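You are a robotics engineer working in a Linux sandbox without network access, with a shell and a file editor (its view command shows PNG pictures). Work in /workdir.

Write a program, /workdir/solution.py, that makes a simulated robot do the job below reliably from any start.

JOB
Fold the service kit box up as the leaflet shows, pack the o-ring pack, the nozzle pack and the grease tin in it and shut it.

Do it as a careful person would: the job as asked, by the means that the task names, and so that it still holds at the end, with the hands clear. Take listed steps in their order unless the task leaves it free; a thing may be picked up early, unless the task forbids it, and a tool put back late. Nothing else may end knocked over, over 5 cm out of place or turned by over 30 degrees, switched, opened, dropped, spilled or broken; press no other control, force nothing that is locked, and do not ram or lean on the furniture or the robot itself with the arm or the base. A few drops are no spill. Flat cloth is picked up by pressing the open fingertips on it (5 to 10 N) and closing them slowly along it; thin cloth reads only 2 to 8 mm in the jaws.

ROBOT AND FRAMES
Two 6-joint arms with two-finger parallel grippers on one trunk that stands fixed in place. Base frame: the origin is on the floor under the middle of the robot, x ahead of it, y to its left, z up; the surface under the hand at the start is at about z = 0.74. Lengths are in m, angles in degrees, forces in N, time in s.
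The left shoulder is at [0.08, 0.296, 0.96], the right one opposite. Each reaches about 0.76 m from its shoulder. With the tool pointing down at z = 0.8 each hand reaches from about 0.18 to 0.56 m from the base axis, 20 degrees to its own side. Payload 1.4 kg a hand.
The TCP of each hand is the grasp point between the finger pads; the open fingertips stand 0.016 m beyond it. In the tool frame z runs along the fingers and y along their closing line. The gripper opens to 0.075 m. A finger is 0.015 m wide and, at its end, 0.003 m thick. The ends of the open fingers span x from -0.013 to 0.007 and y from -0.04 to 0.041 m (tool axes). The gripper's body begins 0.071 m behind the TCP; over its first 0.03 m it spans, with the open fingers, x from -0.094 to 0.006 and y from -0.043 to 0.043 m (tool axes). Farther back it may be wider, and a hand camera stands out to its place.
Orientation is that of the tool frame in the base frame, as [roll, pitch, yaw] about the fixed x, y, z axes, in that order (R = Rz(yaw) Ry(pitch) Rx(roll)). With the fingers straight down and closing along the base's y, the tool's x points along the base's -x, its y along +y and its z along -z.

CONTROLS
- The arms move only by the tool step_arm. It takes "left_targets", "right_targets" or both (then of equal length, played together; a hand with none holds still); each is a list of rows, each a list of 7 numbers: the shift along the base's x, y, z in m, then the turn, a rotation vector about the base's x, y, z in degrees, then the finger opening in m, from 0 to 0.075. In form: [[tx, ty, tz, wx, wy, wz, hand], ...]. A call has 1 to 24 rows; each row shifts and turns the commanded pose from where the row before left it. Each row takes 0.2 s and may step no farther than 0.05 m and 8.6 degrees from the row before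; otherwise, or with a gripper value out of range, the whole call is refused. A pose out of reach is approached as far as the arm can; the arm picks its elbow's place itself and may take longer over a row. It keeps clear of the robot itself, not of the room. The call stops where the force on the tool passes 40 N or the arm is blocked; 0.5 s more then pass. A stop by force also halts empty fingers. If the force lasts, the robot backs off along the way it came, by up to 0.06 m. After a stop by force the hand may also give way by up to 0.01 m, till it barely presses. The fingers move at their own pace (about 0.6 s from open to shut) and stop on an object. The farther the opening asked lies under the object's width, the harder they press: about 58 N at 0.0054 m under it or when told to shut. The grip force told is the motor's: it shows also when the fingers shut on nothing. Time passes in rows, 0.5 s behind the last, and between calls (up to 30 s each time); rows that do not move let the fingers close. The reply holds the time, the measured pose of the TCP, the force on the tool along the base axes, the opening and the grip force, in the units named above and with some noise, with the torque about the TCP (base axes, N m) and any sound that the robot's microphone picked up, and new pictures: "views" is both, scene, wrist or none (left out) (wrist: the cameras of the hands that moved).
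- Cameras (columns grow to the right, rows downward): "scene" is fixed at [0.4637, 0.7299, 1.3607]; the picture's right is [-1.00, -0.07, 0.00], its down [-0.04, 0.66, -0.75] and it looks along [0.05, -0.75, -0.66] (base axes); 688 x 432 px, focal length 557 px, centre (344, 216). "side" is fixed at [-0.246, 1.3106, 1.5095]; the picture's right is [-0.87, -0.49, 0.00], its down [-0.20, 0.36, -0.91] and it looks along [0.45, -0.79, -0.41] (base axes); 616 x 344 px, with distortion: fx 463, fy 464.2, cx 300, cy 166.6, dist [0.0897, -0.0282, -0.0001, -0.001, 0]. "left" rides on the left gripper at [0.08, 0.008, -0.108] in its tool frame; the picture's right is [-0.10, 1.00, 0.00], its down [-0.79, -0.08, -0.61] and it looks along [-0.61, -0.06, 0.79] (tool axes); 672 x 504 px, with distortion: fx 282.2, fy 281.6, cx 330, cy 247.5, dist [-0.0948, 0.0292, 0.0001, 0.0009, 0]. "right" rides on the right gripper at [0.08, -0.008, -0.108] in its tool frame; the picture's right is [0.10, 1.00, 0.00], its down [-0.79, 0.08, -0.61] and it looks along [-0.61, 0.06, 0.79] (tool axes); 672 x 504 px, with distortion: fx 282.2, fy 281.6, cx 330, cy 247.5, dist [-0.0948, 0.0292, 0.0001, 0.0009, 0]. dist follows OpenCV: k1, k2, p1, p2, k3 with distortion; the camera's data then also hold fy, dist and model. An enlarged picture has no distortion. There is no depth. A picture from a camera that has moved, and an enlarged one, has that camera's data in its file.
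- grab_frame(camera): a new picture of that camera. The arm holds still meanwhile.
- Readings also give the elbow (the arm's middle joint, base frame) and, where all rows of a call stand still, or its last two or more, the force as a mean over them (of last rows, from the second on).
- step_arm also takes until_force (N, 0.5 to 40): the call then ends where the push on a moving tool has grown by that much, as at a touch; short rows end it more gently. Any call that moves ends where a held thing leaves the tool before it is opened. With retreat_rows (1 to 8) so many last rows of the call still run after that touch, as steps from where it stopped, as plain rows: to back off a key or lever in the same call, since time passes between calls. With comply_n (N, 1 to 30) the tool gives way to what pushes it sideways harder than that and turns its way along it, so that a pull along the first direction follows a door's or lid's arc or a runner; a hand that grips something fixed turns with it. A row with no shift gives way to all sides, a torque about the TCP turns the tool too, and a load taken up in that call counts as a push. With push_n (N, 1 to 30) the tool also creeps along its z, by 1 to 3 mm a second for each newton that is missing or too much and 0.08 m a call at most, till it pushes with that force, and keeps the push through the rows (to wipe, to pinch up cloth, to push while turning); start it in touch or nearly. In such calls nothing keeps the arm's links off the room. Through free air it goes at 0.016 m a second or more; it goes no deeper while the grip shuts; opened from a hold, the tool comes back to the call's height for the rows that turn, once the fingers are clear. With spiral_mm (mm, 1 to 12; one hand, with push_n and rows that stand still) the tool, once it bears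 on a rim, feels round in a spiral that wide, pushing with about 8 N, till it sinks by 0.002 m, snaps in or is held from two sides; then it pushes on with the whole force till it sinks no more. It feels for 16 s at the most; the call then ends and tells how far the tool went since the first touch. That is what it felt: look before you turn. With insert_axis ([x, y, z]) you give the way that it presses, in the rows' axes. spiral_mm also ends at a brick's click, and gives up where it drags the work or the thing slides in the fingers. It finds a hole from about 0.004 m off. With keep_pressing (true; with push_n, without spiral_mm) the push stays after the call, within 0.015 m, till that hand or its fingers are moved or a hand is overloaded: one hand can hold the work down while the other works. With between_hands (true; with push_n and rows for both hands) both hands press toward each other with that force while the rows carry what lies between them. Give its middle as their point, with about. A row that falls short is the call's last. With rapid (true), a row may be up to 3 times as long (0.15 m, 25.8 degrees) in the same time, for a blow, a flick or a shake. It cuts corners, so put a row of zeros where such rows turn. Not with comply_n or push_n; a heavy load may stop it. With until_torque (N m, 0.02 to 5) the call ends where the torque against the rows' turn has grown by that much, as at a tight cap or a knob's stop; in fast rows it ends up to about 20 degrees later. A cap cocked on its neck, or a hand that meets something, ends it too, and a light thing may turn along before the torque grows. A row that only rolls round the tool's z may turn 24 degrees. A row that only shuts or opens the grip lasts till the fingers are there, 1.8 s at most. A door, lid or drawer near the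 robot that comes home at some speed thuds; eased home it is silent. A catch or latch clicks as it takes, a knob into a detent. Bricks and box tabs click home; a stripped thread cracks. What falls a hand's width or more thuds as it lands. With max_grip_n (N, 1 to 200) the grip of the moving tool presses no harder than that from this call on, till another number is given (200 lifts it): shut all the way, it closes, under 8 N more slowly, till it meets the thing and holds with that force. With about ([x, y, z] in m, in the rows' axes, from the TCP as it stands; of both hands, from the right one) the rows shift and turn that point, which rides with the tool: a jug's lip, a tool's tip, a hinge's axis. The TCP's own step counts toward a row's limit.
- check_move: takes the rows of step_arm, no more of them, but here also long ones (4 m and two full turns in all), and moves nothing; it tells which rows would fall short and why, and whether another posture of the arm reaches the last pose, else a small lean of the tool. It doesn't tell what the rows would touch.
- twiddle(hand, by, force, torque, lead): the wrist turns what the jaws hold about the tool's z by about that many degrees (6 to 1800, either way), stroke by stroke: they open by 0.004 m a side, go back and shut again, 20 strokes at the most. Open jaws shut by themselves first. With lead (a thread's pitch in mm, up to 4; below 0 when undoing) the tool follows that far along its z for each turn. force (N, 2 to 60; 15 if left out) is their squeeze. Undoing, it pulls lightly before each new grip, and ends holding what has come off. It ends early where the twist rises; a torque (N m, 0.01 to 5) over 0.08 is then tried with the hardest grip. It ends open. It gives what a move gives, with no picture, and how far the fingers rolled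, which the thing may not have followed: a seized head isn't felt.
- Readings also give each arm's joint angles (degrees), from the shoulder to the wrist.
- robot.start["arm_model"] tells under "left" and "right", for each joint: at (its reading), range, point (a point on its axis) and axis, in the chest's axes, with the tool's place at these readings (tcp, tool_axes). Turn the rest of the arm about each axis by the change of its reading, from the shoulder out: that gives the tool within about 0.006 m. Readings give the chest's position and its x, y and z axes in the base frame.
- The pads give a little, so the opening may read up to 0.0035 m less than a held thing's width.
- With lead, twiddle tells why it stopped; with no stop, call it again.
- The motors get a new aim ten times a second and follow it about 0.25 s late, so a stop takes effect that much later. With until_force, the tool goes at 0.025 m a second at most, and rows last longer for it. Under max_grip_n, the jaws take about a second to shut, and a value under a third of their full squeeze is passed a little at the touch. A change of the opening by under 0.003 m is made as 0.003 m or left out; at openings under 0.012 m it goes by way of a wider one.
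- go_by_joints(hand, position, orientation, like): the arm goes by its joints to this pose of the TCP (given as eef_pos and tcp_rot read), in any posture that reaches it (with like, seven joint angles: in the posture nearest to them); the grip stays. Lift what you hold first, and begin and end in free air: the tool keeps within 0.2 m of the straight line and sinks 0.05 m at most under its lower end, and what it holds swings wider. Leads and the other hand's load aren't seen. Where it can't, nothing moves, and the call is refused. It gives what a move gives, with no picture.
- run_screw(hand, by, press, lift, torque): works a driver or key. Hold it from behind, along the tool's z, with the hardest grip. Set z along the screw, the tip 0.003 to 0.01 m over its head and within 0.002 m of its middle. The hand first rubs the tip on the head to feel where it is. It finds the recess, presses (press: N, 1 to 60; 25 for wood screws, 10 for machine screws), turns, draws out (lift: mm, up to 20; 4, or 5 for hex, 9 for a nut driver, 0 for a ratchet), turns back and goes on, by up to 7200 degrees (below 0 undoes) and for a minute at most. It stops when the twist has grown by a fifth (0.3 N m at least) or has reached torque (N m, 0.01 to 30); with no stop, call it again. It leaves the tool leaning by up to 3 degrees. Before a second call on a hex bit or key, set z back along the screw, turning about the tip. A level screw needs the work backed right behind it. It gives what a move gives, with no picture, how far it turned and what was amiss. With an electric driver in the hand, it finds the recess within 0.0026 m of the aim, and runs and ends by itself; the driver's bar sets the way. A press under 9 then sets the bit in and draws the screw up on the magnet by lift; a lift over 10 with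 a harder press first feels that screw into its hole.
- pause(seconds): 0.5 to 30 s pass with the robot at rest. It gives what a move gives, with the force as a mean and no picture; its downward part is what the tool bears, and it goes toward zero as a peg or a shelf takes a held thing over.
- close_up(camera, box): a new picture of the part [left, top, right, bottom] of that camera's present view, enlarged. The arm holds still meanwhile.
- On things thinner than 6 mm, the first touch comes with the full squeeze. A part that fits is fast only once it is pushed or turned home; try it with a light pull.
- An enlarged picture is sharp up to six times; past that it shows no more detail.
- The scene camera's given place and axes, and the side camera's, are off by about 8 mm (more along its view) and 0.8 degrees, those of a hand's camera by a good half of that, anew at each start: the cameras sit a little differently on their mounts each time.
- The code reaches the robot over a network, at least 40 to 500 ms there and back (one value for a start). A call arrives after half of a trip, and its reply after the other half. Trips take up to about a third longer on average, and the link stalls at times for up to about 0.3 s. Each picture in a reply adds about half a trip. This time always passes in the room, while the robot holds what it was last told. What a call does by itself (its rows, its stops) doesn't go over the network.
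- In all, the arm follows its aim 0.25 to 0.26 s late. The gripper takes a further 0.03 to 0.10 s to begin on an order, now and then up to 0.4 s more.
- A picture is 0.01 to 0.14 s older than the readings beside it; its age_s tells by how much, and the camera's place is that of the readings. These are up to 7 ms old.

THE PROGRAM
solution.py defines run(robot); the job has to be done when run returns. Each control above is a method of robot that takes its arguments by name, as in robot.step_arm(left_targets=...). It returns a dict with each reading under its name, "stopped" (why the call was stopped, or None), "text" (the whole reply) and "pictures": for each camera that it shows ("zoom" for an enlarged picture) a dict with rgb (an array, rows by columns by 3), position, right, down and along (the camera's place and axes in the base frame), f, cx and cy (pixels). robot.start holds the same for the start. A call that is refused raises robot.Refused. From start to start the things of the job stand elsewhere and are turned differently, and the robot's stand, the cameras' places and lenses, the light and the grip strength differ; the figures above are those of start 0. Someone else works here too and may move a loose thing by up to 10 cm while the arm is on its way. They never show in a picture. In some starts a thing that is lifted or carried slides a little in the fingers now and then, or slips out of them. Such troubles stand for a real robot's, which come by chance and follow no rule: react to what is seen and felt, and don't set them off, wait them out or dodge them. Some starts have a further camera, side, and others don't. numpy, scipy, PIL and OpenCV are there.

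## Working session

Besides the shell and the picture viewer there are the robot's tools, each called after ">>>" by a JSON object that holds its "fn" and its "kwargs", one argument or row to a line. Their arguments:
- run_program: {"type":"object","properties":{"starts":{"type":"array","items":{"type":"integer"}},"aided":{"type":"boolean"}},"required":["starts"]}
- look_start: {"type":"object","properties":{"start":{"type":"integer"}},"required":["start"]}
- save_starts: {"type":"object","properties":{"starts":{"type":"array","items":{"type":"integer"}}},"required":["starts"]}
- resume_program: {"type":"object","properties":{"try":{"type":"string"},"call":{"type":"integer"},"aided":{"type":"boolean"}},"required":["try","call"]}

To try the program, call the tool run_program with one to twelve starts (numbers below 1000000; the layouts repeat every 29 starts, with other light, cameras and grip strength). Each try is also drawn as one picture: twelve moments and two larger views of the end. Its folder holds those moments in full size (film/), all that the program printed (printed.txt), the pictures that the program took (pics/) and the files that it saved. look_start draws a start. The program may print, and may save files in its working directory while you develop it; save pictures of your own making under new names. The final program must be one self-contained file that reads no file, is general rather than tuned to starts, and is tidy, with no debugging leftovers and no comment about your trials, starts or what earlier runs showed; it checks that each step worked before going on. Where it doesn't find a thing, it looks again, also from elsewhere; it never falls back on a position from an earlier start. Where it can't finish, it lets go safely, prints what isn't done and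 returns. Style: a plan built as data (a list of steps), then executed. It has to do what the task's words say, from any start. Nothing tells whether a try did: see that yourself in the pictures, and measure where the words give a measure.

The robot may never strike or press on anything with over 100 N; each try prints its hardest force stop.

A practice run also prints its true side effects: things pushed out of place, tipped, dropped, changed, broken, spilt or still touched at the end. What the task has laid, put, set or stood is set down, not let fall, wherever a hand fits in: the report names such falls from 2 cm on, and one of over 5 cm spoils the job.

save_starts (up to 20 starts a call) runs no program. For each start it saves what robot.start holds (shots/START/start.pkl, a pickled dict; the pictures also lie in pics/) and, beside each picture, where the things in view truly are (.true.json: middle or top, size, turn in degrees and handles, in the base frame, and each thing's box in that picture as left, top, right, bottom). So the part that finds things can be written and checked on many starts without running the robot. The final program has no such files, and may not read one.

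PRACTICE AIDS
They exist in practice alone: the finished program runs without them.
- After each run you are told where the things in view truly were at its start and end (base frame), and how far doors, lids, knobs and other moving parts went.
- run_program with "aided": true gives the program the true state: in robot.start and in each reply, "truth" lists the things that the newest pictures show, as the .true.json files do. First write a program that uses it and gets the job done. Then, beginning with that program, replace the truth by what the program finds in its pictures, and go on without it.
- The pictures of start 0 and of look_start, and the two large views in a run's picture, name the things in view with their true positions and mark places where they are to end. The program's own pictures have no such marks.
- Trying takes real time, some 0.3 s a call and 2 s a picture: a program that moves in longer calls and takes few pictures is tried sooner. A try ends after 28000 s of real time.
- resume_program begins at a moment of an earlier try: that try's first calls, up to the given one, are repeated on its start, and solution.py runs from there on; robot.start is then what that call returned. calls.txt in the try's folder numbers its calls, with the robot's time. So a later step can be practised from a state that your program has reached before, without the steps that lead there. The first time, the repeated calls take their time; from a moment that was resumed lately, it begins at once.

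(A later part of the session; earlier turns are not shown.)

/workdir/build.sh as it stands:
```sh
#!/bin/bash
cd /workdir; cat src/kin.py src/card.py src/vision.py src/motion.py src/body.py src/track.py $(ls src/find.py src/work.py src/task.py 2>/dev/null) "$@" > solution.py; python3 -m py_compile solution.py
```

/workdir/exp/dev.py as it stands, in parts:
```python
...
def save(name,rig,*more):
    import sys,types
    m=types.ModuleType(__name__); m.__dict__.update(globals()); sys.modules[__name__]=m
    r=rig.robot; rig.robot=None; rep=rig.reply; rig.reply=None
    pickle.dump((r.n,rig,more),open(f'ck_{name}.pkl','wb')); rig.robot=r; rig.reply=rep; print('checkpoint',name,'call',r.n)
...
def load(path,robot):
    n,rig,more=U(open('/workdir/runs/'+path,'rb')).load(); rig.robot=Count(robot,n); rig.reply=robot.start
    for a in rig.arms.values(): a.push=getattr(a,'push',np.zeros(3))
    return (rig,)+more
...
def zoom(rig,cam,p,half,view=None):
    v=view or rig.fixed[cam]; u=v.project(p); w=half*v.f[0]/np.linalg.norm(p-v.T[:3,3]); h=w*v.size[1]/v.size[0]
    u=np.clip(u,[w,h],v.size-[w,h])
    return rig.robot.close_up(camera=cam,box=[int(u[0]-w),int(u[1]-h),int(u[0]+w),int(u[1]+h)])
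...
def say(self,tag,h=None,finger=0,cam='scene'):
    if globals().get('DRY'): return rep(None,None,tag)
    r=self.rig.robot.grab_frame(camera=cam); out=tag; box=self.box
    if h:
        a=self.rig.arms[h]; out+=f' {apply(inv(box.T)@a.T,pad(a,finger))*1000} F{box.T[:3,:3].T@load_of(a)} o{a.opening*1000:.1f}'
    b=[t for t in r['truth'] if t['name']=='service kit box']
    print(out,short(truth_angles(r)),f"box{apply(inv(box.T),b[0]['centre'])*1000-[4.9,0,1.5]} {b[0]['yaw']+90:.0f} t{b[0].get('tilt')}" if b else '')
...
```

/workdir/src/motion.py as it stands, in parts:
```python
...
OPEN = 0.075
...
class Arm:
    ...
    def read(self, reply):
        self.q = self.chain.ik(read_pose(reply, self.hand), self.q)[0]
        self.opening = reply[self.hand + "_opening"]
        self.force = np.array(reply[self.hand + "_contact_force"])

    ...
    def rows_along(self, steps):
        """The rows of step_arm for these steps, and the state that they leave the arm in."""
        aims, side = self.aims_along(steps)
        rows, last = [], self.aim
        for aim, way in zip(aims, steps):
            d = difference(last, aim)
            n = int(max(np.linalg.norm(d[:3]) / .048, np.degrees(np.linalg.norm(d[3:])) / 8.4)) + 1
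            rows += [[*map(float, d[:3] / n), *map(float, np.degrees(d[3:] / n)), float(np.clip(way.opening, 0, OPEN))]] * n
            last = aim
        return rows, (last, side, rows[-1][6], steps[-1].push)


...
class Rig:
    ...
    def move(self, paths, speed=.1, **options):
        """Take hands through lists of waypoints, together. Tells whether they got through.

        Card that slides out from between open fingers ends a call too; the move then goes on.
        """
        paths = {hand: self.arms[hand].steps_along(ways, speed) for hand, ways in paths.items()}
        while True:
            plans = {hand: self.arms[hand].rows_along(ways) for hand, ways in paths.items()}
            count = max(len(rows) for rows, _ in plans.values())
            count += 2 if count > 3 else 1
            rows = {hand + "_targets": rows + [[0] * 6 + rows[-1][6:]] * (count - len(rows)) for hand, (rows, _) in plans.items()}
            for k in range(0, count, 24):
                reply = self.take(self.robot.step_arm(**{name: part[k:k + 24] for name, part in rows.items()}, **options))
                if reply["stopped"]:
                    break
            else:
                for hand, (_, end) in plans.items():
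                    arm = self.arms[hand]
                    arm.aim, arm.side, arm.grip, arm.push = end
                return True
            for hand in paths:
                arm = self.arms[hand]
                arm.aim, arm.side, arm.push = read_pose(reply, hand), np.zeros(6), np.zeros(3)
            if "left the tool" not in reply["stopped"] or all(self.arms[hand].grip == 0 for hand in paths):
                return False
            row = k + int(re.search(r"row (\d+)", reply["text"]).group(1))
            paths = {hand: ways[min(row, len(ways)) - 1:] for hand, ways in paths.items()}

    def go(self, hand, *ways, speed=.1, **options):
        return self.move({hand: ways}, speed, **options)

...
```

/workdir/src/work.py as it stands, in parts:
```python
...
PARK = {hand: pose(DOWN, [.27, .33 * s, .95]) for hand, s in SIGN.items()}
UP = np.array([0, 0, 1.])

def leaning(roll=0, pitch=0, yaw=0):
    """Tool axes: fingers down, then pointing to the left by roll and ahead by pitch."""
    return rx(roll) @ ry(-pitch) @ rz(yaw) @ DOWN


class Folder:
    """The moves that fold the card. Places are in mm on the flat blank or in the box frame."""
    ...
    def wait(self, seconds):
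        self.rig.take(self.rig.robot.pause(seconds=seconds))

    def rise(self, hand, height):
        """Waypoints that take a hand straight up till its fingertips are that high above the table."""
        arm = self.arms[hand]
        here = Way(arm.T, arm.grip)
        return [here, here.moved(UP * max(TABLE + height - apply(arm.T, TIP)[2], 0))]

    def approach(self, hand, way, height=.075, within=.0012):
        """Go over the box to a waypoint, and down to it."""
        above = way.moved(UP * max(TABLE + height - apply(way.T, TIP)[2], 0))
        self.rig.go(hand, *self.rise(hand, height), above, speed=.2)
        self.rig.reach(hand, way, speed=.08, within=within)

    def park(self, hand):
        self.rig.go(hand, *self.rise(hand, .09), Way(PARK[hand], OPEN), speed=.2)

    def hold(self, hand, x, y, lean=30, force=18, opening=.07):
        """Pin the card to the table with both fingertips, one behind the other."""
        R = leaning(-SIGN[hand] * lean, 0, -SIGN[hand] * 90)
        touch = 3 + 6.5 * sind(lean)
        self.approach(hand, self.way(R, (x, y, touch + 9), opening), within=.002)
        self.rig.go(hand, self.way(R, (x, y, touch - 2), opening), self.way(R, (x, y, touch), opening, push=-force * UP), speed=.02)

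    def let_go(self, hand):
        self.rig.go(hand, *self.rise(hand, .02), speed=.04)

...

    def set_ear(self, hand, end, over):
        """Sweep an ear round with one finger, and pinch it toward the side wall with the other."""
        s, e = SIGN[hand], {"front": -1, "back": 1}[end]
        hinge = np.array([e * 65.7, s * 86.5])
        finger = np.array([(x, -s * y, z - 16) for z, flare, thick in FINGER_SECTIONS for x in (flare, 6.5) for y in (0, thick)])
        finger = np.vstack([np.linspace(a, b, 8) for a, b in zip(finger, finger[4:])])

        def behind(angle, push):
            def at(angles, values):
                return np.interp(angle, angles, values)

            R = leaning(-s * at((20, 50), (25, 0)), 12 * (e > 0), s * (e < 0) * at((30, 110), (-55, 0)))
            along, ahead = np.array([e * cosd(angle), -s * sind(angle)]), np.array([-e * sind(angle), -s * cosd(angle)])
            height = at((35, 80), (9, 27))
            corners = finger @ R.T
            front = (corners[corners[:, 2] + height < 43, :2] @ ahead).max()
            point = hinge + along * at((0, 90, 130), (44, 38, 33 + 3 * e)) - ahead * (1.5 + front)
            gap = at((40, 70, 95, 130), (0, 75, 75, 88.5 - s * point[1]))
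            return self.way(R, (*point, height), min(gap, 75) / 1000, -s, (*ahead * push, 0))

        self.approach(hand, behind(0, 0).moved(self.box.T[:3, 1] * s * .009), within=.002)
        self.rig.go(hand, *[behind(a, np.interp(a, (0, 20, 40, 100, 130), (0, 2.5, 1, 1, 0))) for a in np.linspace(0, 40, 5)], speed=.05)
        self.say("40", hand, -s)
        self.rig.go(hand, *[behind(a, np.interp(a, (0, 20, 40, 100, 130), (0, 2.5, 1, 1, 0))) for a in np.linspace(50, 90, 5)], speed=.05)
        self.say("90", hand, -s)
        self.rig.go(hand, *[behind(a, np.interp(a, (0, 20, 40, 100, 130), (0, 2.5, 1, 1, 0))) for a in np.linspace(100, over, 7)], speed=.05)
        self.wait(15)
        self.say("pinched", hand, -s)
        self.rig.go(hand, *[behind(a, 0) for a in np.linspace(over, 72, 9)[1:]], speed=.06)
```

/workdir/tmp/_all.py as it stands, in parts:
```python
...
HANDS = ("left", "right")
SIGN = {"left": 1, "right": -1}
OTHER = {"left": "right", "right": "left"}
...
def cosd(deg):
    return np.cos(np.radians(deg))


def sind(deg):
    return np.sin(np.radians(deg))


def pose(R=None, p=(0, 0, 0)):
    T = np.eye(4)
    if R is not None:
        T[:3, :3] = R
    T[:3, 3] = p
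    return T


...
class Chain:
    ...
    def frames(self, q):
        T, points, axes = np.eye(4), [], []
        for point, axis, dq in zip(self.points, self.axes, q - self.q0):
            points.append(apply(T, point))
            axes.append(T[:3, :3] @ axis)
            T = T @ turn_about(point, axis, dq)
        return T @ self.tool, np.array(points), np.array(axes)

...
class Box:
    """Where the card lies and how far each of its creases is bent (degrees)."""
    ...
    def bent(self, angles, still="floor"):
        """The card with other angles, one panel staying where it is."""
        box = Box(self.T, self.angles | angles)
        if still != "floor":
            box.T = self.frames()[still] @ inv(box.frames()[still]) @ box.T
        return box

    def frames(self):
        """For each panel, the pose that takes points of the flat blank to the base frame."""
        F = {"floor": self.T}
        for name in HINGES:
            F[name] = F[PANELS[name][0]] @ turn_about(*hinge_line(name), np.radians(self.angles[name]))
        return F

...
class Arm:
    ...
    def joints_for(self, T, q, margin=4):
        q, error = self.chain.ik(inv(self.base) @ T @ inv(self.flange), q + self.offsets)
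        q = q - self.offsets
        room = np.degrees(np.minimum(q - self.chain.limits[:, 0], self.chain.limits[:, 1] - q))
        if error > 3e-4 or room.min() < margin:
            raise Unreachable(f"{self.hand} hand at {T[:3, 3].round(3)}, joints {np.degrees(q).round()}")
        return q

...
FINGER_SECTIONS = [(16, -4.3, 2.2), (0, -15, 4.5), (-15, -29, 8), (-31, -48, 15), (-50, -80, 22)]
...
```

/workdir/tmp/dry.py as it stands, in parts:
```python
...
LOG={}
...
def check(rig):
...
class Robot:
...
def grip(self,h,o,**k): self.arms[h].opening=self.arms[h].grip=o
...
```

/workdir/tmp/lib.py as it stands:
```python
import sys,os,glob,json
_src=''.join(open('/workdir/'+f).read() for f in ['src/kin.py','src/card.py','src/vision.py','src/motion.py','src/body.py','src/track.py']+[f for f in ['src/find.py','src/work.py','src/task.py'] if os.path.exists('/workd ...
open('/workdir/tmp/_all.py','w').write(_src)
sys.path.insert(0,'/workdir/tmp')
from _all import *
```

>>> {"fn": "resume_program", "kwargs": {
  "try": "026_start2",
  "call": 110,
  "aided": true
}}

```text
start 2: the program ran to its end; ended at 486 s after 86 calls; force stops 0; side effects: none; picture: runs/027_start2/film.png
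truly, at the start (base frame, m): service kit box middle [0.372, -0.001, 0.741], turned -94.0 degrees; o-ring pack middle [0.488, 0.232, 0.749], turned -163.0 degrees; service kit box inside top [0.374, -0.001, 0.743], turned -94.0 degrees; nozzle pack middle [0.469, -0.18, 0.749], turned 25.0 degrees; grease tin middle [0.334, -0.26, 0.749], turned -130.0 degrees; service kit box right front ear middle [0.27, -0.103, 0.741], turned to -0.0 degrees (shut 90.0, open 0.0); service kit box left front ear middle [0.286, 0.115, 0.741], turned to -0.0 degrees (shut 90.0, open 0.0); service kit box right side middle [0.364, -0.11, 0.741], turned to 0.0 degrees (shut 90.0, open 0.0); service kit box left side middle [0.38, 0.108, 0.741], turned to 0.0 degrees (shut 90.0, open 0.0); service kit box front wall middle [0.281, 0.006, 0.741], turned to -0.0 degrees (shut 90.0, open 0.0); service kit box wall top middle [0.255, 0.008, 0.741], turned to -0.0 degrees (shut 90.0, open 0.0); service kit box inner wall middle [0.23, 0.01, 0.741], turned to 0.0 degrees (shut 90.0, open 0.0); service kit box left back ear middle [0.471, 0.101, 0.741], turned to 0.0 degrees (shut 90.0, open 0.0); service kit box right back ear middle [0.455, -0.116, 0.741], turned to 0.0 degrees (shut 90.0, open 0.0); service kit box back wall middle [0.464, -0.008, 0.741], turned to -0.0 degrees (shut 90.0, open 0.0); service kit box left lid wing middle [0.56, 0.084, 0.741], turned to 0.0 degrees (shut 90.0, open 0.0)
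truly, at the end (base frame, m): service kit box middle [0.364, -0.001, 0.741], turned -96.0 degrees; o-ring pack middle [0.488, 0.232, 0.749], turned -163.0 degrees; service kit box inside top [0.365, -0.001, 0.743], turned -96.0 degrees; nozzle pack middle [0.468, -0.181, 0.749], turned 24.0 degrees; grease tin middle [0.334, -0.26, 0.749], turned -130.0 degrees; adjusting knob middle [0.405, -0.57, 0.853], turned -90.0 degrees; service kit box left front ear middle [0.279, 0.099, 0.764], turned to 2.3 degrees (shut 90.0, open 0.0); folded work t-shirt middle [0.378, 0.553, 0.769], turned -89.0 degrees; service kit box right front ear middle [0.26, -0.08, 0.764], turned to 3.9 degrees (shut 90.0, open 0.0); service kit box right side middle [0.354, -0.092, 0.764], turned to 77.3 degrees (shut 90.0, open 0.0); folded work t-shirt middle [0.385, 0.556, 0.749], turned -91.0 degrees; service kit box left side middle [0.373, 0.09, 0.764], turned to 77.4 degrees (shut 90.0, open 0.0); service kit box right back ear middle [0.42, -0.074, 0.769], turned to 93.3 degrees (shut 90.0, open 0.0); service kit box left back ear middle [0.435, 0.058, 0.769], turned to 92.6 degrees (shut 90.0, open 0.0); service kit box wall top middle [0.247, 0.011, 0.742], turned to 0.1 degrees (shut 90.0, open 0.0); service kit box inner wall middle [0.221, 0.014, 0.742], turned to 0.8 degrees (shut 90.0, open 0.0)
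truly, parts that move: service kit box right front ear turns from 90 (shut) to 0 (open) degrees: -0 at the start, -6.8 to 16.8 on the way, 3.9 at the end; service kit box left front ear turns from 90 (shut) to 0 (open) degrees: -0 at the start, -7 to 16.1 on the way, 2.3 at the end; service kit box right side turns from 90 (shut) to 0 (open) degrees: 0 at the start, -0.1 to 139.5 on the way, 77.3 at the end; service kit box left side turns from 90 (shut) to 0 (open) degrees: 0 at the start, 0 to 139.6 on the way, 77.4 at the end; service kit box front wall turns from 90 (shut) to 0 (open) degrees: -0 at the start, -7 to 0.6 on the way, 0.2 at the end; service kit box wall top turns from 90 (shut) to 0 (open) degrees: -0 at the start, -0 to 1.8 on the way, 0.1 at the end; service kit box inner wall turns from 90 (shut) to 0 (open) degrees: 0 at the start, 0 to 3.5 on the way, 0.8 at the end; service kit box left back ear turns from 90 (shut) to 0 (open) degrees: 0 at the start, -7.3 to 154.9 on the way, 92.6 at the end
hold [ 91.2 -58.7   2.6] F[ -0.1   0.1 -17.5] o71.8 RS=83 LS=83 box[-0.   0.3 -0.5] -4 t0
40 [-113.1   81.    12.6] F[ 0.3 -1.2 -2.4] o0.0 LFE=15 FW=-6 IW=3 RS=83 LS=116 box[-0.   0.3  1.5] -4 t2
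90 [-119.5   72.4   26.9] F[ 4.9 -2.3 -1.7] o75.0 LFE=16 RS=83 LS=111 FW=-5 box[ 1.2 -2.6  1.5] -4 t1
pinched [-63.7  86.6  27.1] F[ 2.3 -2.7 -1.3] o21.2 LFE=8 LS=107 RS=83 box[ 8.1 -1.1  0.5] -8 t0
front LS=135 RS=82 box[ 0.6 -8.6 -0.5] -4 t0
look box[361.1 -12. ] -3.4 LS=83 RS=82
hold [92.4 57.2  2.4] F[ -0.4   0.2 -17.5] o69.0 LS=83 RS=82 box[ 1.   0.4 -0.5] -3 t0
40 [-112.1  -80.2   13.1] F[ 0.2  1.3 -2.5] o0.0 RFE=17 FW=-7 IW=4 LS=83 RS=116 box[-0.   0.3  2.5] -3 t2
90 [-108.4  -65.8   27.9] F[ 4.3  1.6 -1.4] o74.7 RFE=16 LS=83 RS=117 FW=-7 IW=3 box[-3.4  6.1  2.5] -6 t2
pinched [-49.6 -78.1  26.8] F[ 1.1  1.8 -0.1] o21.2 RS=103 RFE=5 LS=83 box[-3.4  6.1 -0.5] -6 t0
front RS=132 LS=83 box[-5.6 10.  -0.5] -7 t0
look box[356.1  -2. ] -8.0 LS=83 RS=83 RFE=4
hold [-19.3 -59.4   3.7] F[  0.1   0.2 -18.1] o72.0 RS=83 RFE=4 LS=83 box[ 0.1 -0.3 -0.5] -8 t0
40 [104.8  68.6   9.7] F[-0.9 -0.4  0.2] o0.0 LBE=38 RS=83 RFE=4 LS=93 box[ 0.1 -0.3 -0.5] -8 t0
90 [73.6 51.9 24. ] F[-1.3 -0.2 -0.3] o75.0 RS=83 LBE=103 LS=90 RFE=4 box[ 0.6 -4.3 -0.5] -9 t0
pinched [41.4 68.4 27.6] F[-1.1 -0.4 -0.2] o21.9 LBE=155 RS=83 LS=80 RFE=4 box[-0.3 -4.4 -0.5] -9 t0
back RS=83 LBE=93 RFE=4 LS=77 box[-0.3 -4.4 -0.5] -9 t0
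look box[355.1  -8. ] -9.0 LS=77 LBE=93 RS=83 RFE=4
hold [-21.3  59.1   3.4] F[  0.   -0.3 -18.5] o72.0 LS=77 LBE=93 RS=83 RFE=4 box[-0.1  0.8 -0.5] -9 t0
40 [106.8 -68.4  10.7] F[-0.6  0.6  0.8] o0.0 RBE=34 LS=77 LBE=93 RS=94 box[-0.2  1.8 -0.5] -9 t0
90 [ 81.1 -50.6  25.8] F[-1.5  0.5  1.1] o74.7 LS=77 RBE=96 RS=92 LBE=93 box[ 1.8  8.1 -0.5] -6 t0
pinched [ 40.6 -63.7  28.7] F[-0.8 -0.3 -0.6] o22.1 RBE=157 LS=77 RS=81 LBE=93 RFE=4 box[ 1.8  8.1 -0.5] -6 t0
back LS=77 RBE=93 RS=77 LBE=93 box[ 1.8  8.1 -0.5] -6 t0
look box[359.1  -1. ] -6.0 LS=77 LBE=93 RS=77 RFE=4 RBE=93
checkpoint ears call 196
```

```bash
cd /workdir; python3 - <<'E'
s=open('src/work.py').read()
a=s.index("    def set_ear(self")
s=s[:a]+'''    # The ears. A fresh crease is stiffer than the side's folded one, so it is first bent in the
    # grip; then the ear is swept round and pinched toward the side.

    def crease_ear(self, hand, end):
        s, e, ear = SIGN[hand], ENDS[end], f"{hand} {end} ear"

        def on_ear(angle, side, opening=0., height=26):
            frame = self.box.bent({ear: angle, hand + " side": side}).frames()[ear]
            return self.way(leaning(-s * 90, 13 * e), (e * 98, s * (86.5 + height), 1.5), opening, frame=frame)

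        angle, side = self.box.angles[ear], self.box.angles[hand + " side"]
        self.approach(hand, on_ear(angle, side, .024), within=.002)
        self.rig.grip(hand, 0.)
        self.rig.go(hand, *[on_ear(a, 88) for a in np.linspace(angle, 68, 8)[1:]], on_ear(55, 88), on_ear(42, 86), speed=.08)
        self.rig.grip(hand, .02)
        self.box.angles[ear] = 32

    def set_ear(self, hand, end, over):
        s, e, ear = SIGN[hand], ENDS[end], f"{hand} {end} ear"
        hinge = np.array([e * 65.7, s * 86.5])
        finger = np.array([(x, -s * y, z - 16) for z, flare, thick in FINGER_SECTIONS for x in (flare, 6.5) for y in (0, thick)])
        finger = np.vstack([np.linspace(a, b, 8) for a, b in zip(finger, finger[4:])])

        def behind(angle, push=0, clear=0):
            def by(angles, values):
                return np.interp(angle, angles, values)

            R = leaning(0, 12 if e > 0 else by((50, 100), (-13, 0)))
            along, ahead = np.array([e * cosd(angle), -s * sind(angle)]), np.array([-e * sind(angle), -s * cosd(angle)])
            corners = finger @ R.T
            front = (corners[corners[:, 2] < 16, :2] @ ahead).max()
            point = hinge + along * by((90, 130), (40, 33 + 3 * e)) - ahead * (1.5 + front + clear)
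            gap = by((70, 105), (104, 88.5)) - s * point[1]
            return self.way(R, (*point, 27), gap / 1000, -s, (*ahead * push * by((40, 70, 100, 130), (0, 1, 1, 0)), 0))

        angle = self.box.angles[ear]
        self.approach(hand, behind(angle, clear=12), within=.002)
        self.rig.go(hand, *[behind(a, 1) for a in np.linspace(angle, over, 13)], speed=.04)
        self.wait(15)
        self.say("pinched", hand, -s)
        self.rig.go(hand, *[behind(a) for a in np.linspace(over, 78, 9)[1:]], speed=.05)
        self.box.angles[ear] = 92
'''
s=s.replace("UP = np.array","ENDS = {\"front\": -1, \"back\": 1}\nUP = np.array")
open('src/work.py','w').write(s)
s=open('src/motion.py').read()
s=s.replace('''        rows, last = [], self.aim
        for aim, way in zip(aims, steps):''','''        rows, last = [], self.aim
        openings = [self.grip] + [float(np.clip(way.opening, 0, OPEN)) for way in steps]
        for aim, opening in zip(aims + aims[-1:], openings):''').replace("float(np.clip(way.opening, 0, OPEN))]] * n","opening]] * n").replace("count += 2 if count > 3 else 1","count += count > 4")
s=s.replace('''"""The rows of step_arm for these steps, and the state that they leave the arm in."""''','''"""The rows of step_arm for these steps, and the state that they leave the arm in.

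        The fingers answer sooner than the arm, so they get their orders a row later.
        """''')
open('src/motion.py','w').write(s)
E
cat > exp/e19.py <<'E'
def run(robot):
    rig,box=load('026_start2/ck_sides.pkl',robot); f=Folder(rig,box)
    for h in HANDS:
      for end,x in (('front',60),('back',-15)):
            f.hold(OTHER[h],x,-55*SIGN[h]); f.crease_ear(h,end); f.say('creased')
            f.set_ear(h,end,155); f.say(end)
            rig.go(h,*f.rise(h,.1)); f.let_go(OTHER[h]); f.park(h); f.look('look')
    f.park('left'); save('ears',rig,f.box)
E
cd tmp; python3 dry.py exp/e19.py 2>&1 | tail -22 | tr '\n' ';'; cd ..; ./build.sh exp/dev.py exp/e19.py
```

```text
creased ;pinched arms=15(rail/f+);front arms=16(rail/f+);creased arms=10(rail/f-);pinched arms=14(rail/f-);back arms=15(rail/f-);creased arms=11(b-/b-);pinched arms=15(f-/rail);front arms=16(f-/rail);creased arms=10(f+/rail);pinched arms=14(f+/rail);back arms=15(f+/rail);end arms=24(b+/f+);time 162.39999999999995;
```

>>> {"fn": "resume_program", "kwargs": {
  "try": "026_start2",
  "call": 110,
  "aided": true
}}

```text
start 2: the program ran to its end; ended at 516 s after 101 calls; force stops 0; side effects: none; picture: runs/028_start2/film.png
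truly, at the start (base frame, m): service kit box middle [0.372, -0.001, 0.741], turned -94.0 degrees; o-ring pack middle [0.488, 0.232, 0.749], turned -163.0 degrees; service kit box inside top [0.374, -0.001, 0.743], turned -94.0 degrees; nozzle pack middle [0.469, -0.18, 0.749], turned 25.0 degrees; grease tin middle [0.334, -0.26, 0.749], turned -130.0 degrees; service kit box right front ear middle [0.27, -0.103, 0.741], turned to -0.0 degrees (shut 90.0, open 0.0); service kit box left front ear middle [0.286, 0.115, 0.741], turned to -0.0 degrees (shut 90.0, open 0.0); service kit box right side middle [0.364, -0.11, 0.741], turned to 0.0 degrees (shut 90.0, open 0.0); service kit box left side middle [0.38, 0.108, 0.741], turned to 0.0 degrees (shut 90.0, open 0.0); service kit box front wall middle [0.281, 0.006, 0.741], turned to -0.0 degrees (shut 90.0, open 0.0); service kit box wall top middle [0.255, 0.008, 0.741], turned to -0.0 degrees (shut 90.0, open 0.0); service kit box inner wall middle [0.23, 0.01, 0.741], turned to 0.0 degrees (shut 90.0, open 0.0); service kit box left back ear middle [0.471, 0.101, 0.741], turned to 0.0 degrees (shut 90.0, open 0.0); service kit box right back ear middle [0.455, -0.116, 0.741], turned to 0.0 degrees (shut 90.0, open 0.0); service kit box back wall middle [0.464, -0.008, 0.741], turned to -0.0 degrees (shut 90.0, open 0.0); service kit box left lid wing middle [0.56, 0.084, 0.741], turned to 0.0 degrees (shut 90.0, open 0.0)
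truly, at the end (base frame, m): service kit box middle [0.365, -0.005, 0.742], turned -94.0 degrees; o-ring pack middle [0.488, 0.232, 0.749], turned -163.0 degrees; service kit box inside top [0.366, -0.005, 0.743], turned -94.0 degrees; nozzle pack middle [0.469, -0.18, 0.749], turned 25.0 degrees; grease tin middle [0.334, -0.26, 0.749], turned -130.0 degrees; adjusting knob middle [0.405, -0.57, 0.853], turned -90.0 degrees; folded work t-shirt middle [0.378, 0.553, 0.769], turned -89.0 degrees; service kit box right side middle [0.359, -0.094, 0.764], turned to 83.3 degrees (shut 90.0, open 0.0); folded work t-shirt middle [0.385, 0.556, 0.749], turned -91.0 degrees; service kit box left side middle [0.37, 0.084, 0.764], turned to 82.8 degrees (shut 90.0, open 0.0); service kit box left front ear middle [0.297, 0.061, 0.767], turned to 78.0 degrees (shut 90.0, open 0.0); service kit box right front ear middle [0.297, -0.062, 0.767], turned to 93.7 degrees (shut 90.0, open 0.0); service kit box right back ear middle [0.427, -0.073, 0.767], turned to 89.3 degrees (shut 90.0, open 0.0); service kit box left back ear middle [0.434, 0.055, 0.767], turned to 90.8 degrees (shut 90.0, open 0.0); service kit box wall top middle [0.247, 0.002, 0.742], turned to 0.8 degrees (shut 90.0, open 0.0); service kit box front wall middle [0.273, 0.001, 0.742], turned to 0.1 degrees (shut 90.0, open 0.0)
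truly, parts that move: service kit box right front ear turns from 90 (shut) to 0 (open) degrees: -0 at the start, -0.9 to 156.8 on the way, 93.7 at the end; service kit box left front ear turns from 90 (shut) to 0 (open) degrees: -0 at the start, -1 to 156.8 on the way, 78 at the end; service kit box right side turns from 90 (shut) to 0 (open) degrees: 0 at the start, 0 to 92 on the way, 83.3 at the end; service kit box left side turns from 90 (shut) to 0 (open) degrees: 0 at the start, 0 to 88.6 on the way, 82.8 at the end; service kit box front wall turns from 90 (shut) to 0 (open) degrees: -0 at the start, -0 to 0.2 on the way, 0.1 at the end; service kit box wall top turns from 90 (shut) to 0 (open) degrees: -0 at the start, -0 to 0.8 on the way, 0.8 at the end; service kit box inner wall turns from 90 (shut) to 0 (open) degrees: 0 at the start, 0 to 0 on the way, -0 at the end; service kit box left back ear turns from 90 (shut) to 0 (open) degrees: 0 at the start, -0.9 to 152.1 on the way, 90.8 at the end
creased LFE=30 RS=83 LS=83 box[-1.   0.3 -0.5] -4 t0
pinched [-51.1  72.5  29.9] F[ 1.1 -0.8 -2.1] o20.9 LFE=157 LS=88 RS=83 box[-0.9 -1.7 -0.5] -4 t0
front LFE=90 RS=83 LS=85 box[-0.9 -1.7 -0.5] -4 t0
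look box[361.1  -6. ] -4.6 LS=83 LFE=88 RS=82
creased LBE=31 RS=82 LS=84 LFE=88 box[ 0.1 -0.6 -0.5] -5 t0
pinched [40.2 66.7 28.3] F[-1.  -0.1 -1. ] o22.8 LBE=152 RS=82 LS=86 LFE=88 box[ 0.1 -0.6 -0.5] -5 t0
back LBE=91 RS=82 LS=84 LFE=88 box[ 0.1 -1.6 -0.5] -5 t0
look box[361.1  -8. ] -4.6 LS=84 LFE=88 LBE=91 RS=82
creased LBE=91 RFE=30 LS=84 RS=83 LFE=88 box[ 1.   0.5 -0.5] -5 t0
pinched [-53.6 -72.2  29.5] F[ 2.   0.7 -1.1] o21.4 LBE=91 RFE=157 RS=92 LS=84 LFE=88 box[ 1.9  1.5 -0.5] -4 t0
front LBE=91 RFE=94 LS=84 RS=83 LFE=88 box[ 1.9  1.5 -0.5] -4 t0
look box[363.1  -7. ] -4.6 LS=84 LFE=88 LBE=91 RS=83 RFE=94
creased RBE=29 LS=83 LFE=78 LBE=91 RS=84 RFE=94 box[-2.1  1.2 -0.5] -4 t0
pinched [ 41.4 -67.   28.6] F[-1.1  0.3 -1. ] o22.8 RBE=149 LS=83 RS=84 LFE=78 LBE=91 RFE=94 box[-3.2  2.1 -0.5] -4 t0
back RBE=89 LS=83 LFE=78 LBE=91 RS=83 RFE=94 box[-3.2  2.1 -0.5] -4 t0
look box[360.1  -5. ] -3.4 LS=83 LFE=78 LBE=91 RS=83 RFE=94 RBE=89
checkpoint ears call 211
```

```bash
cd /workdir; cat >> src/work.py <<'E'

    # The front. The left hand works here with its fingers one behind the other.

    def on_front_edge(self, angle, push, out=0, up=0):
        R = leaning(0, 6 - .4 * angle * (up >= 0), -90)
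        point = (-69.1 - 94.7 * cosd(angle) - out, 4, 94.7 * sind(angle) + up)
        return self.way(R, point, .06, -1, (push * cosd(angle), 0, -push * sind(angle) - 2 * (angle + up == 0)))

    def crease_front(self):
        """Lift the end of the flat front with a fingertip, after which it stands up a little."""
        on_edge = self.on_front_edge
        self.approach("left", on_edge(0, 0, 5, 8))
        self.rig.go("left", on_edge(0, 0, 5, .1), on_edge(0, 0, 5), on_edge(0, 1), on_edge(0, 9), speed=.02)
        self.say("in", "left", -1)
        self.rig.go("left", *[on_edge(a, 9) for a in (8, 16, 24)], speed=.04)
        self.say("24", "left", -1)
        self.rig.go("left", *[on_edge(a, 8) for a in (32, 40, 48)], speed=.04)
        self.say("48", "left", -1)
        self.wait(8)
        self.rig.go("left", *[on_edge(a, 4) for a in (40, 32, 24)], on_edge(20, 0), on_edge(20, 0, 12, 1), speed=.05)

    def raise_front(self):
        """Push the front upright with the face of the near finger."""
        def on_end(angle, push, out=0):
            R = leaning(0, 7 * cosd(angle), -90)
            point = (-69.1 - 94.7 * cosd(angle) - 1.5 * sind(angle) - 1.8 * cosd(angle) - out, 4, max(94.7 * sind(angle) - 14, 6))
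            return self.way(R, point, OPEN, -1, (push, 0, 0))

        angle = self.box.angles["front wall"]
        self.approach("left", on_end(angle, 0, 8))
        self.rig.go("left", on_end(angle, 0), on_end(angle + 5, 2.5), *[on_end(a, 2.5) for a in np.linspace(angle + 10, 90, 8)], speed=.05)
E
cat > exp/e20.py <<'E'
def run(robot):
    rig,box=load('028_start2/ck_ears.pkl',robot); f=Folder(rig,box)
    f.hold('right',20,-25,30,24,.06); f.say('hold','right')
    f.crease_front(); f.say('creased'); f.box.angles['front wall']=20; f.look('look')
    f.raise_front(); f.say('raised','left',-1)
    zoom(rig,'scene',f.box.at(-60,0,40),.13)
    save('front',rig,f.box)
E
cd tmp; python3 dry.py exp/e20.py 2>&1 | tail -22 | tr '\n' ';'; cd ..; ./build.sh exp/dev.py exp/e20.py
```

```text
hold ;in board=9(leftrail);24 arms=12(wrist/fore) board=17(leftb-);48 arms=-35(wrist/fore);creased arms=-27(wrist/fore) board=19(leftb-);raised arms=-40(wrist/wrist) board=9(leftb-);end ;time 35.800000000000004;
```

```bash
cd /workdir/tmp; cat > k2.py <<'E'
from dry import *
rig,box=load('028_start2/ck_ears.pkl',Robot()); f=Folder(rig,Box(pose(None,[.36,0,.74])))
L,R=rig.arms['left'],rig.arms['right']
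def put(a,w): a.q=a.joints_for(w.T,a.q); a.opening=w.opening
def show(a): print(a.hand,np.degrees(a.q),(a.chain.frames(a.q)[1][2:]*1000).round().tolist())
put(L,f.way(leaning(0,0,-90),(-72,4,80),.075,-1)); show(L)
put(R,f.way(leaning(30,0,90),(20,-25,6),.06)); show(R)
for name,w in (('A',f.way(leaning(0,-13,-90),(-133,4,70),.06,-1)),('A25',f.way(leaning(0,-13,-90),(-133,24,70),.06,-1)),('A25r',f.way(leaning(-15,-13,-90),(-133,24,70),.06,-1)),('B',f.way(leaning(0,0,-90),(-72,24,80),.075,-1)),('Br',f.way(leaning(-20,0,-90),(-72,24,80),.075,-1)),('Cr',f.way(leaning(-20,0,-90),(-28,24,50),.045,1)),('Dr',f.way(leaning(-20,0,-90),(-58,24,15),.015,1))):
  put(L,w); out=name
  for x,y,lean in ((20,-25,30),(20,-45,30),(20,-45,38),(30,-55,36),(60,-40,36)):
    put(R,f.way(leaning(lean,0,90),(x,y,6),.06)); LOG.clear(); check(rig); out+=f" {LOG['arms'][0]*1000:.0f}({LOG['arms'][1]})"
  print(out)
E
python3 k2.py
```

```text
left [ 52.3  40.8  81.3  56.3  90.2 -37.3] [[178.0, 148.0, 1160.0], [324.0, -41.0, 1080.0], [350.0, -74.0, 1007.0], [326.0, -44.0, 971.0]]
right [ 34.   38.2 108.2  14.5  63.4 -54.4] [[212.0, -197.0, 1167.0], [366.0, -94.0, 996.0], [417.0, -59.0, 939.0], [385.0, -61.0, 897.0]]
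A -34(wrist/fore) -24(wrist/wrist) -10(wrist/wrist) -3(wrist/wrist) 7(wrist/fore)
A25 -24(wrist/wrist) -12(wrist/wrist) 1(b+/b+) 10(f+/b+) 19(wrist/wrist)
A25r 3(b+/rail) 3(b+/rail) 3(b+/rail) 12(f+/rail) 27(rail/f+)
B -38(wrist/wrist) -25(b+/w2) -10(f+/rail) -10(f+/rail) -9(f+/rail)
Br -18(b+/w2) 2(b+/w2) 13(f+/f+) 13(f+/f+) 8(f+/f+)
Cr -15(f+/rail) -12(f+/rail) -7(b+/rail) -3(b+/rail) 10(f+/f+)
Dr -15(rail/b+) -14(rail/rail) -6(rail/b+) -4(rail/rail) 17(rail/f+)
```

```bash
cd /workdir; ls; ls src exp tmp runs; wc -l src/*; cat build.sh
```

```text
__pycache__
build.sh
exp
pics
runs
shots
solution.py
src
start0
tmp
exp:
dev.py
e1.py
e10.py
e11.py
e12.py
e13.py
e14.py
e15.py
e16.py
e17.py
e18.py
e19.py
e2.py
e20.py
e3.py
e4.py
e5.py
e6.py
e7.py
e8.py
e9.py

runs:
002_start0
003_start0
004_start0
005_start0
005_start2
006_start2
006_start7
007_start0
008_start0
009_start2
010_start2
011_start2
012_start2
013_start2
014_start2
015_start2
016_start2
017_start2
018_start2
019_start2
020_start2
021_start2
022_start2
023_start2
024_start2
025_start2
026_start2
027_start2
028_start2

src:
body.py
card.py
kin.py
motion.py
track.py
vision.py
work.py

tmp:
_all.py
a.png
an1.py
an2.py
an3.py
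b.png
ba.pkl
ba.py
ba2.pkl
ba2.py
cal.py
dry.py
env.py
fr.py
geom.py
k1.py
k2.py
lay.py
lay2.py
leaflet.png
lib.py
mont.py
plot.py
rect.png
rect.py
survey.png
survey.py
t1.py
t2.py
t3.py
   49 src/body.py
   77 src/card.py
  120 src/kin.py
  189 src/motion.py
  212 src/track.py
   46 src/vision.py
  205 src/work.py
  898 total
#!/bin/bash
cd /workdir; cat src/kin.py src/card.py src/vision.py src/motion.py src/body.py src/track.py $(ls src/find.py src/work.py src/task.py 2>/dev/null) "$@" > solution.py; python3 -m py_compile solution.py
```

```bash
cd /workdir; cat src/kin.py src/card.py src/vision.py
```

```text
import re

import numpy as np
import cv2
from scipy.ndimage import map_coordinates
from scipy.optimize import least_squares
from scipy.spatial.transform import Rotation

HANDS = ("left", "right")
SIGN = {"left": 1, "right": -1}
OTHER = {"left": "right", "right": "left"}


def rotvec(v):
    return cv2.Rodrigues(np.asarray(v, float))[0]


def logrot(R):
    return Rotation.from_matrix(R).as_rotvec()


def rx(deg):
    return rotvec([np.radians(deg), 0, 0])


def ry(deg):
    return rotvec([0, np.radians(deg), 0])


def rz(deg):
    return rotvec([0, 0, np.radians(deg)])


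def cosd(deg):
    return np.cos(np.radians(deg))


def sind(deg):
    return np.sin(np.radians(deg))


def pose(R=None, p=(0, 0, 0)):
    T = np.eye(4)
    if R is not None:
        T[:3, :3] = R
    T[:3, 3] = p
    return T


def inv(T):
    return pose(T[:3, :3].T, -T[:3, :3].T @ T[:3, 3])


def apply(T, p):
    return np.asarray(p, float) @ T[:3, :3].T + T[:3, 3]


def turn_about(point, axis, rad):
    R = rotvec(np.asarray(axis, float) * rad)
    return pose(R, point - R @ point)


def unit(v):
    v = np.asarray(v, float)
    return v / np.linalg.norm(v)


def difference(A, B):
    """Shift and rotation vector that lead from pose A to pose B."""
    return np.r_[B[:3, 3] - A[:3, 3], logrot(B[:3, :3] @ A[:3, :3].T)]


def shifted(T, d):
    return pose(rotvec(d[3:]) @ T[:3, :3], T[:3, 3] + d[:3])


class Chain:
    """Kinematics of one arm, from the model that the robot reports."""

    REAL = [0, 1, 3, 4, 5, 6]

    def __init__(self, start, hand):
        m = start["arm_model"][hand]
        chest = pose(np.array(start["chest axes"]).T, start["chest position"])
        self.q0 = np.radians(np.array(m["at"])[self.REAL])
        self.limits = np.radians(np.array(m["range"])[self.REAL])
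        self.points = apply(chest, np.array(m["point"])[self.REAL])
        self.axes = np.array([unit(chest[:3, :3] @ m["axis"][i]) for i in self.REAL])
        tool = Rotation.from_matrix(np.array(m["tool_axes"]).T).as_matrix()
        self.tool = chest @ pose(tool, m["tcp"])

    def frames(self, q):
        T, points, axes = np.eye(4), [], []
        for point, axis, dq in zip(self.points, self.axes, q - self.q0):
            points.append(apply(T, point))
            axes.append(T[:3, :3] @ axis)
            T = T @ turn_about(point, axis, dq)
        return T @ self.tool, np.array(points), np.array(axes)

    def fk(self, q):
        return self.frames(q)[0]

    def jacobian(self, q):
        T, points, axes = self.frames(q)
        return T, np.vstack([np.cross(axes, T[:3, 3] - points).T, axes.T])

    def ik(self, goal, q):
        """Joint angles for a pose, and the error that is left (m, with 0.2 m a radian)."""
        weight = np.array([1, 1, 1, .2, .2, .2])
        q = np.array(q, float)
        for _ in range(60):
            T, J = self.jacobian(q)
            e = difference(T, goal) * weight
            if np.linalg.norm(e) < 1e-5:
                break
            J = J * weight[:, None]
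            dq = np.linalg.solve(J.T @ J + 1e-5 * np.eye(6), J.T @ e)
            dq *= min(1, .3 / max(np.abs(dq).max(), 1e-9))
            q = np.clip(q + dq, self.limits[:, 0], self.limits[:, 1])
        return q, float(np.linalg.norm(e))


# ---------------------------------------------------------------- the card
# Box frame: origin on the table under the middle of the floor, x from the front wall to the
# lid, y to the left, z up. Outlines are those of the flat blank, in mm.

TABLE = 0.74
CARD = 0.003


def mirrored(points):
    return [(x, -y) for x, y in points[::-1]]


def both_halves(points):
    return points + mirrored(points)


def card_panels():
    """name: (parent, a point of the hinge, hinge axis, outline clockwise from above)."""
    panels = {
        "floor": (None, None, None, both_halves([(-69.1, 86.5), (69.1, 86.5)])),
        "front wall": ("floor", (-69.1, 0), (0, 1), both_halves([(-114.8, 87.9), (-69.1, 87.9)])),
        "wall top": ("front wall", (-114, 0), (0, 1), both_halves([(-120.9, 83.9), (-114, 83.9)])),
        "inner wall": ("wall top", (-120.9, 0), (0, 1), both_halves(
            [(-163.8, 31.3), (-166.8, 32.8), (-166.8, 63.7), (-163.8, 65.2), (-163.8, 80.9), (-120.9, 83.9)])),
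        "back wall": ("floor", (69.1, 0), (0, -1), both_halves([(69.1, 86.7), (114.9, 86.7)])),
        "lid": ("back wall", (114, 0), (0, -1), both_halves([(114, 83), (243.6, 83)])),
        "tuck": ("lid", (242.6, 0), (0, -1), both_halves([(242.6, 77.9), (280.4, 65.8)])),
    }
    for hand, s in zip(HANDS, (1, -1)):
        for name, parent, point, axis, outline in (
                ("side", "floor", (0, 86.5), (s, 0), [(-66.3, 86.5), (-66.3, 131.8), (66.3, 131.8), (66.3, 86.5)]),
                ("front ear", hand + " side", (-65.7, 110), (0, 1),
                 [(-65.7, 89.8), (-124.3, 89.8), (-124.3, 119.7), (-104.1, 129.8), (-65.7, 129.8)]),
                ("back ear", hand + " side", (65.7, 110), (0, -1),
                 [(65.7, 129.8), (98.7, 129.9), (119.1, 119.8), (119.1, 89.8), (65.7, 89.8)]),
                ("wing", "lid", (178, 82), (s, 0),
                 [(121, 82), (122.4, 89.8), (129.8, 99.9), (144.2, 110.4), (161.7, 119.4), (222.5, 119.4), (237, 82)])):
            panels[f"{hand} {name}"] = (parent, (point[0], s * point[1]), axis, outline if s > 0 else mirrored(outline))
    return panels


PANELS = card_panels()
HINGES = [name for name in PANELS if name != "floor"]
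SLOT = [(-60, 29.4), (-60, 65.2), (-64.5, 65.2), (-64.5, 29.4)]


def hinge_line(name):
    _, point, axis, _ = PANELS[name]
    return np.array([point[0] / 1000, point[1] / 1000, CARD / 2]), np.array([axis[0], axis[1], 0.])


class Box:
    """Where the card lies and how far each of its creases is bent (degrees)."""

    def __init__(self, T, angles=None):
        self.T = T
        self.angles = dict.fromkeys(HINGES, 0.) | (angles or {})

    def bent(self, angles, still="floor"):
        """The card with other angles, one panel staying where it is."""
        box = Box(self.T, self.angles | angles)
        if still != "floor":
            box.T = self.frames()[still] @ inv(box.frames()[still]) @ box.T
        return box

    def frames(self):
        """For each panel, the pose that takes points of the flat blank to the base frame."""
        F = {"floor": self.T}
        for name in HINGES:
            F[name] = F[PANELS[name][0]] @ turn_about(*hinge_line(name), np.radians(self.angles[name]))
        return F

    def at(self, x, y, z, panel="floor"):
        """A point given in mm on the flat blank, carried along by a panel."""
        return apply(self.T if panel == "floor" else self.frames()[panel], np.array([x, y, z]) / 1000)


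# ---------------------------------------------------------------- seeing the card

class View:
    """A picture with its camera."""

    def __init__(self, picture, T=None):
        self.rgb = picture["rgb"]
        self.f = np.array([picture["f"], picture.get("fy", picture["f"])])
        self.c = np.array([picture["cx"], picture["cy"]])
        self.dist = np.array(picture.get("dist", np.zeros(5)), float)
        axes = np.array([picture["right"], picture["down"], picture["along"]]).T
        self.told = pose(Rotation.from_matrix(axes).as_matrix(), picture["position"])
        self.T = self.told if T is None else T
        self.size = np.array(self.rgb.shape[1::-1])
        self.white = cv2.GaussianBlur(self.rgb.min(2).astype(np.float32) / 255, (0, 0), .6)
        self.hidden = np.zeros(self.rgb.shape[:2], np.uint8)

    def project(self, points, T=None):
        """Pixels of points; those behind the camera land far outside the picture."""
        p = apply(inv(self.T if T is None else T), points)
        x = p[..., :2] / np.maximum(p[..., 2:], 1e-3)
        r2 = np.minimum((x ** 2).sum(-1, keepdims=True), 3)
        k1, k2, p1, p2, _ = self.dist
        skew = 2 * x[..., :1] * x[..., 1:] * [p1, p2] + (r2 + 2 * x ** 2) * [p2, p1]
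        return (x * (1 + k1 * r2 + k2 * r2 ** 2) + skew) * self.f + self.c - .5

    def rays(self, pixels):
        K = np.array([[self.f[0], 0, self.c[0] - .5], [0, self.f[1], self.c[1] - .5], [0, 0, 1]])
        x = cv2.undistortPointsIter(np.asarray(pixels, float).reshape(-1, 1, 2), K, self.dist, None, None,
                                    (cv2.TERM_CRITERIA_COUNT, 20, 0))[:, 0]
        return np.c_[x, np.ones(len(x))] @ self.T[:3, :3].T

    def on_level(self, pixels, z):
        d = self.rays(pixels)
        return self.T[:3, 3] + d * ((z - self.T[2, 3]) / np.minimum(d[:, 2:], -1e-3))

    def sample(self, image, pixels):
        p = np.asarray(pixels, np.float32)
        return map_coordinates(image, [p[..., 1], p[..., 0]], order=1, mode="nearest")

    def shows(self, pixels, margin=2):
        inside = ((pixels >= margin) & (pixels < self.size - 1 - margin)).all(-1)
        u = np.clip(np.round(pixels), 0, self.size - 1).astype(int)
        return inside & (self.hidden[u[..., 1], u[..., 0]] == 0)
```

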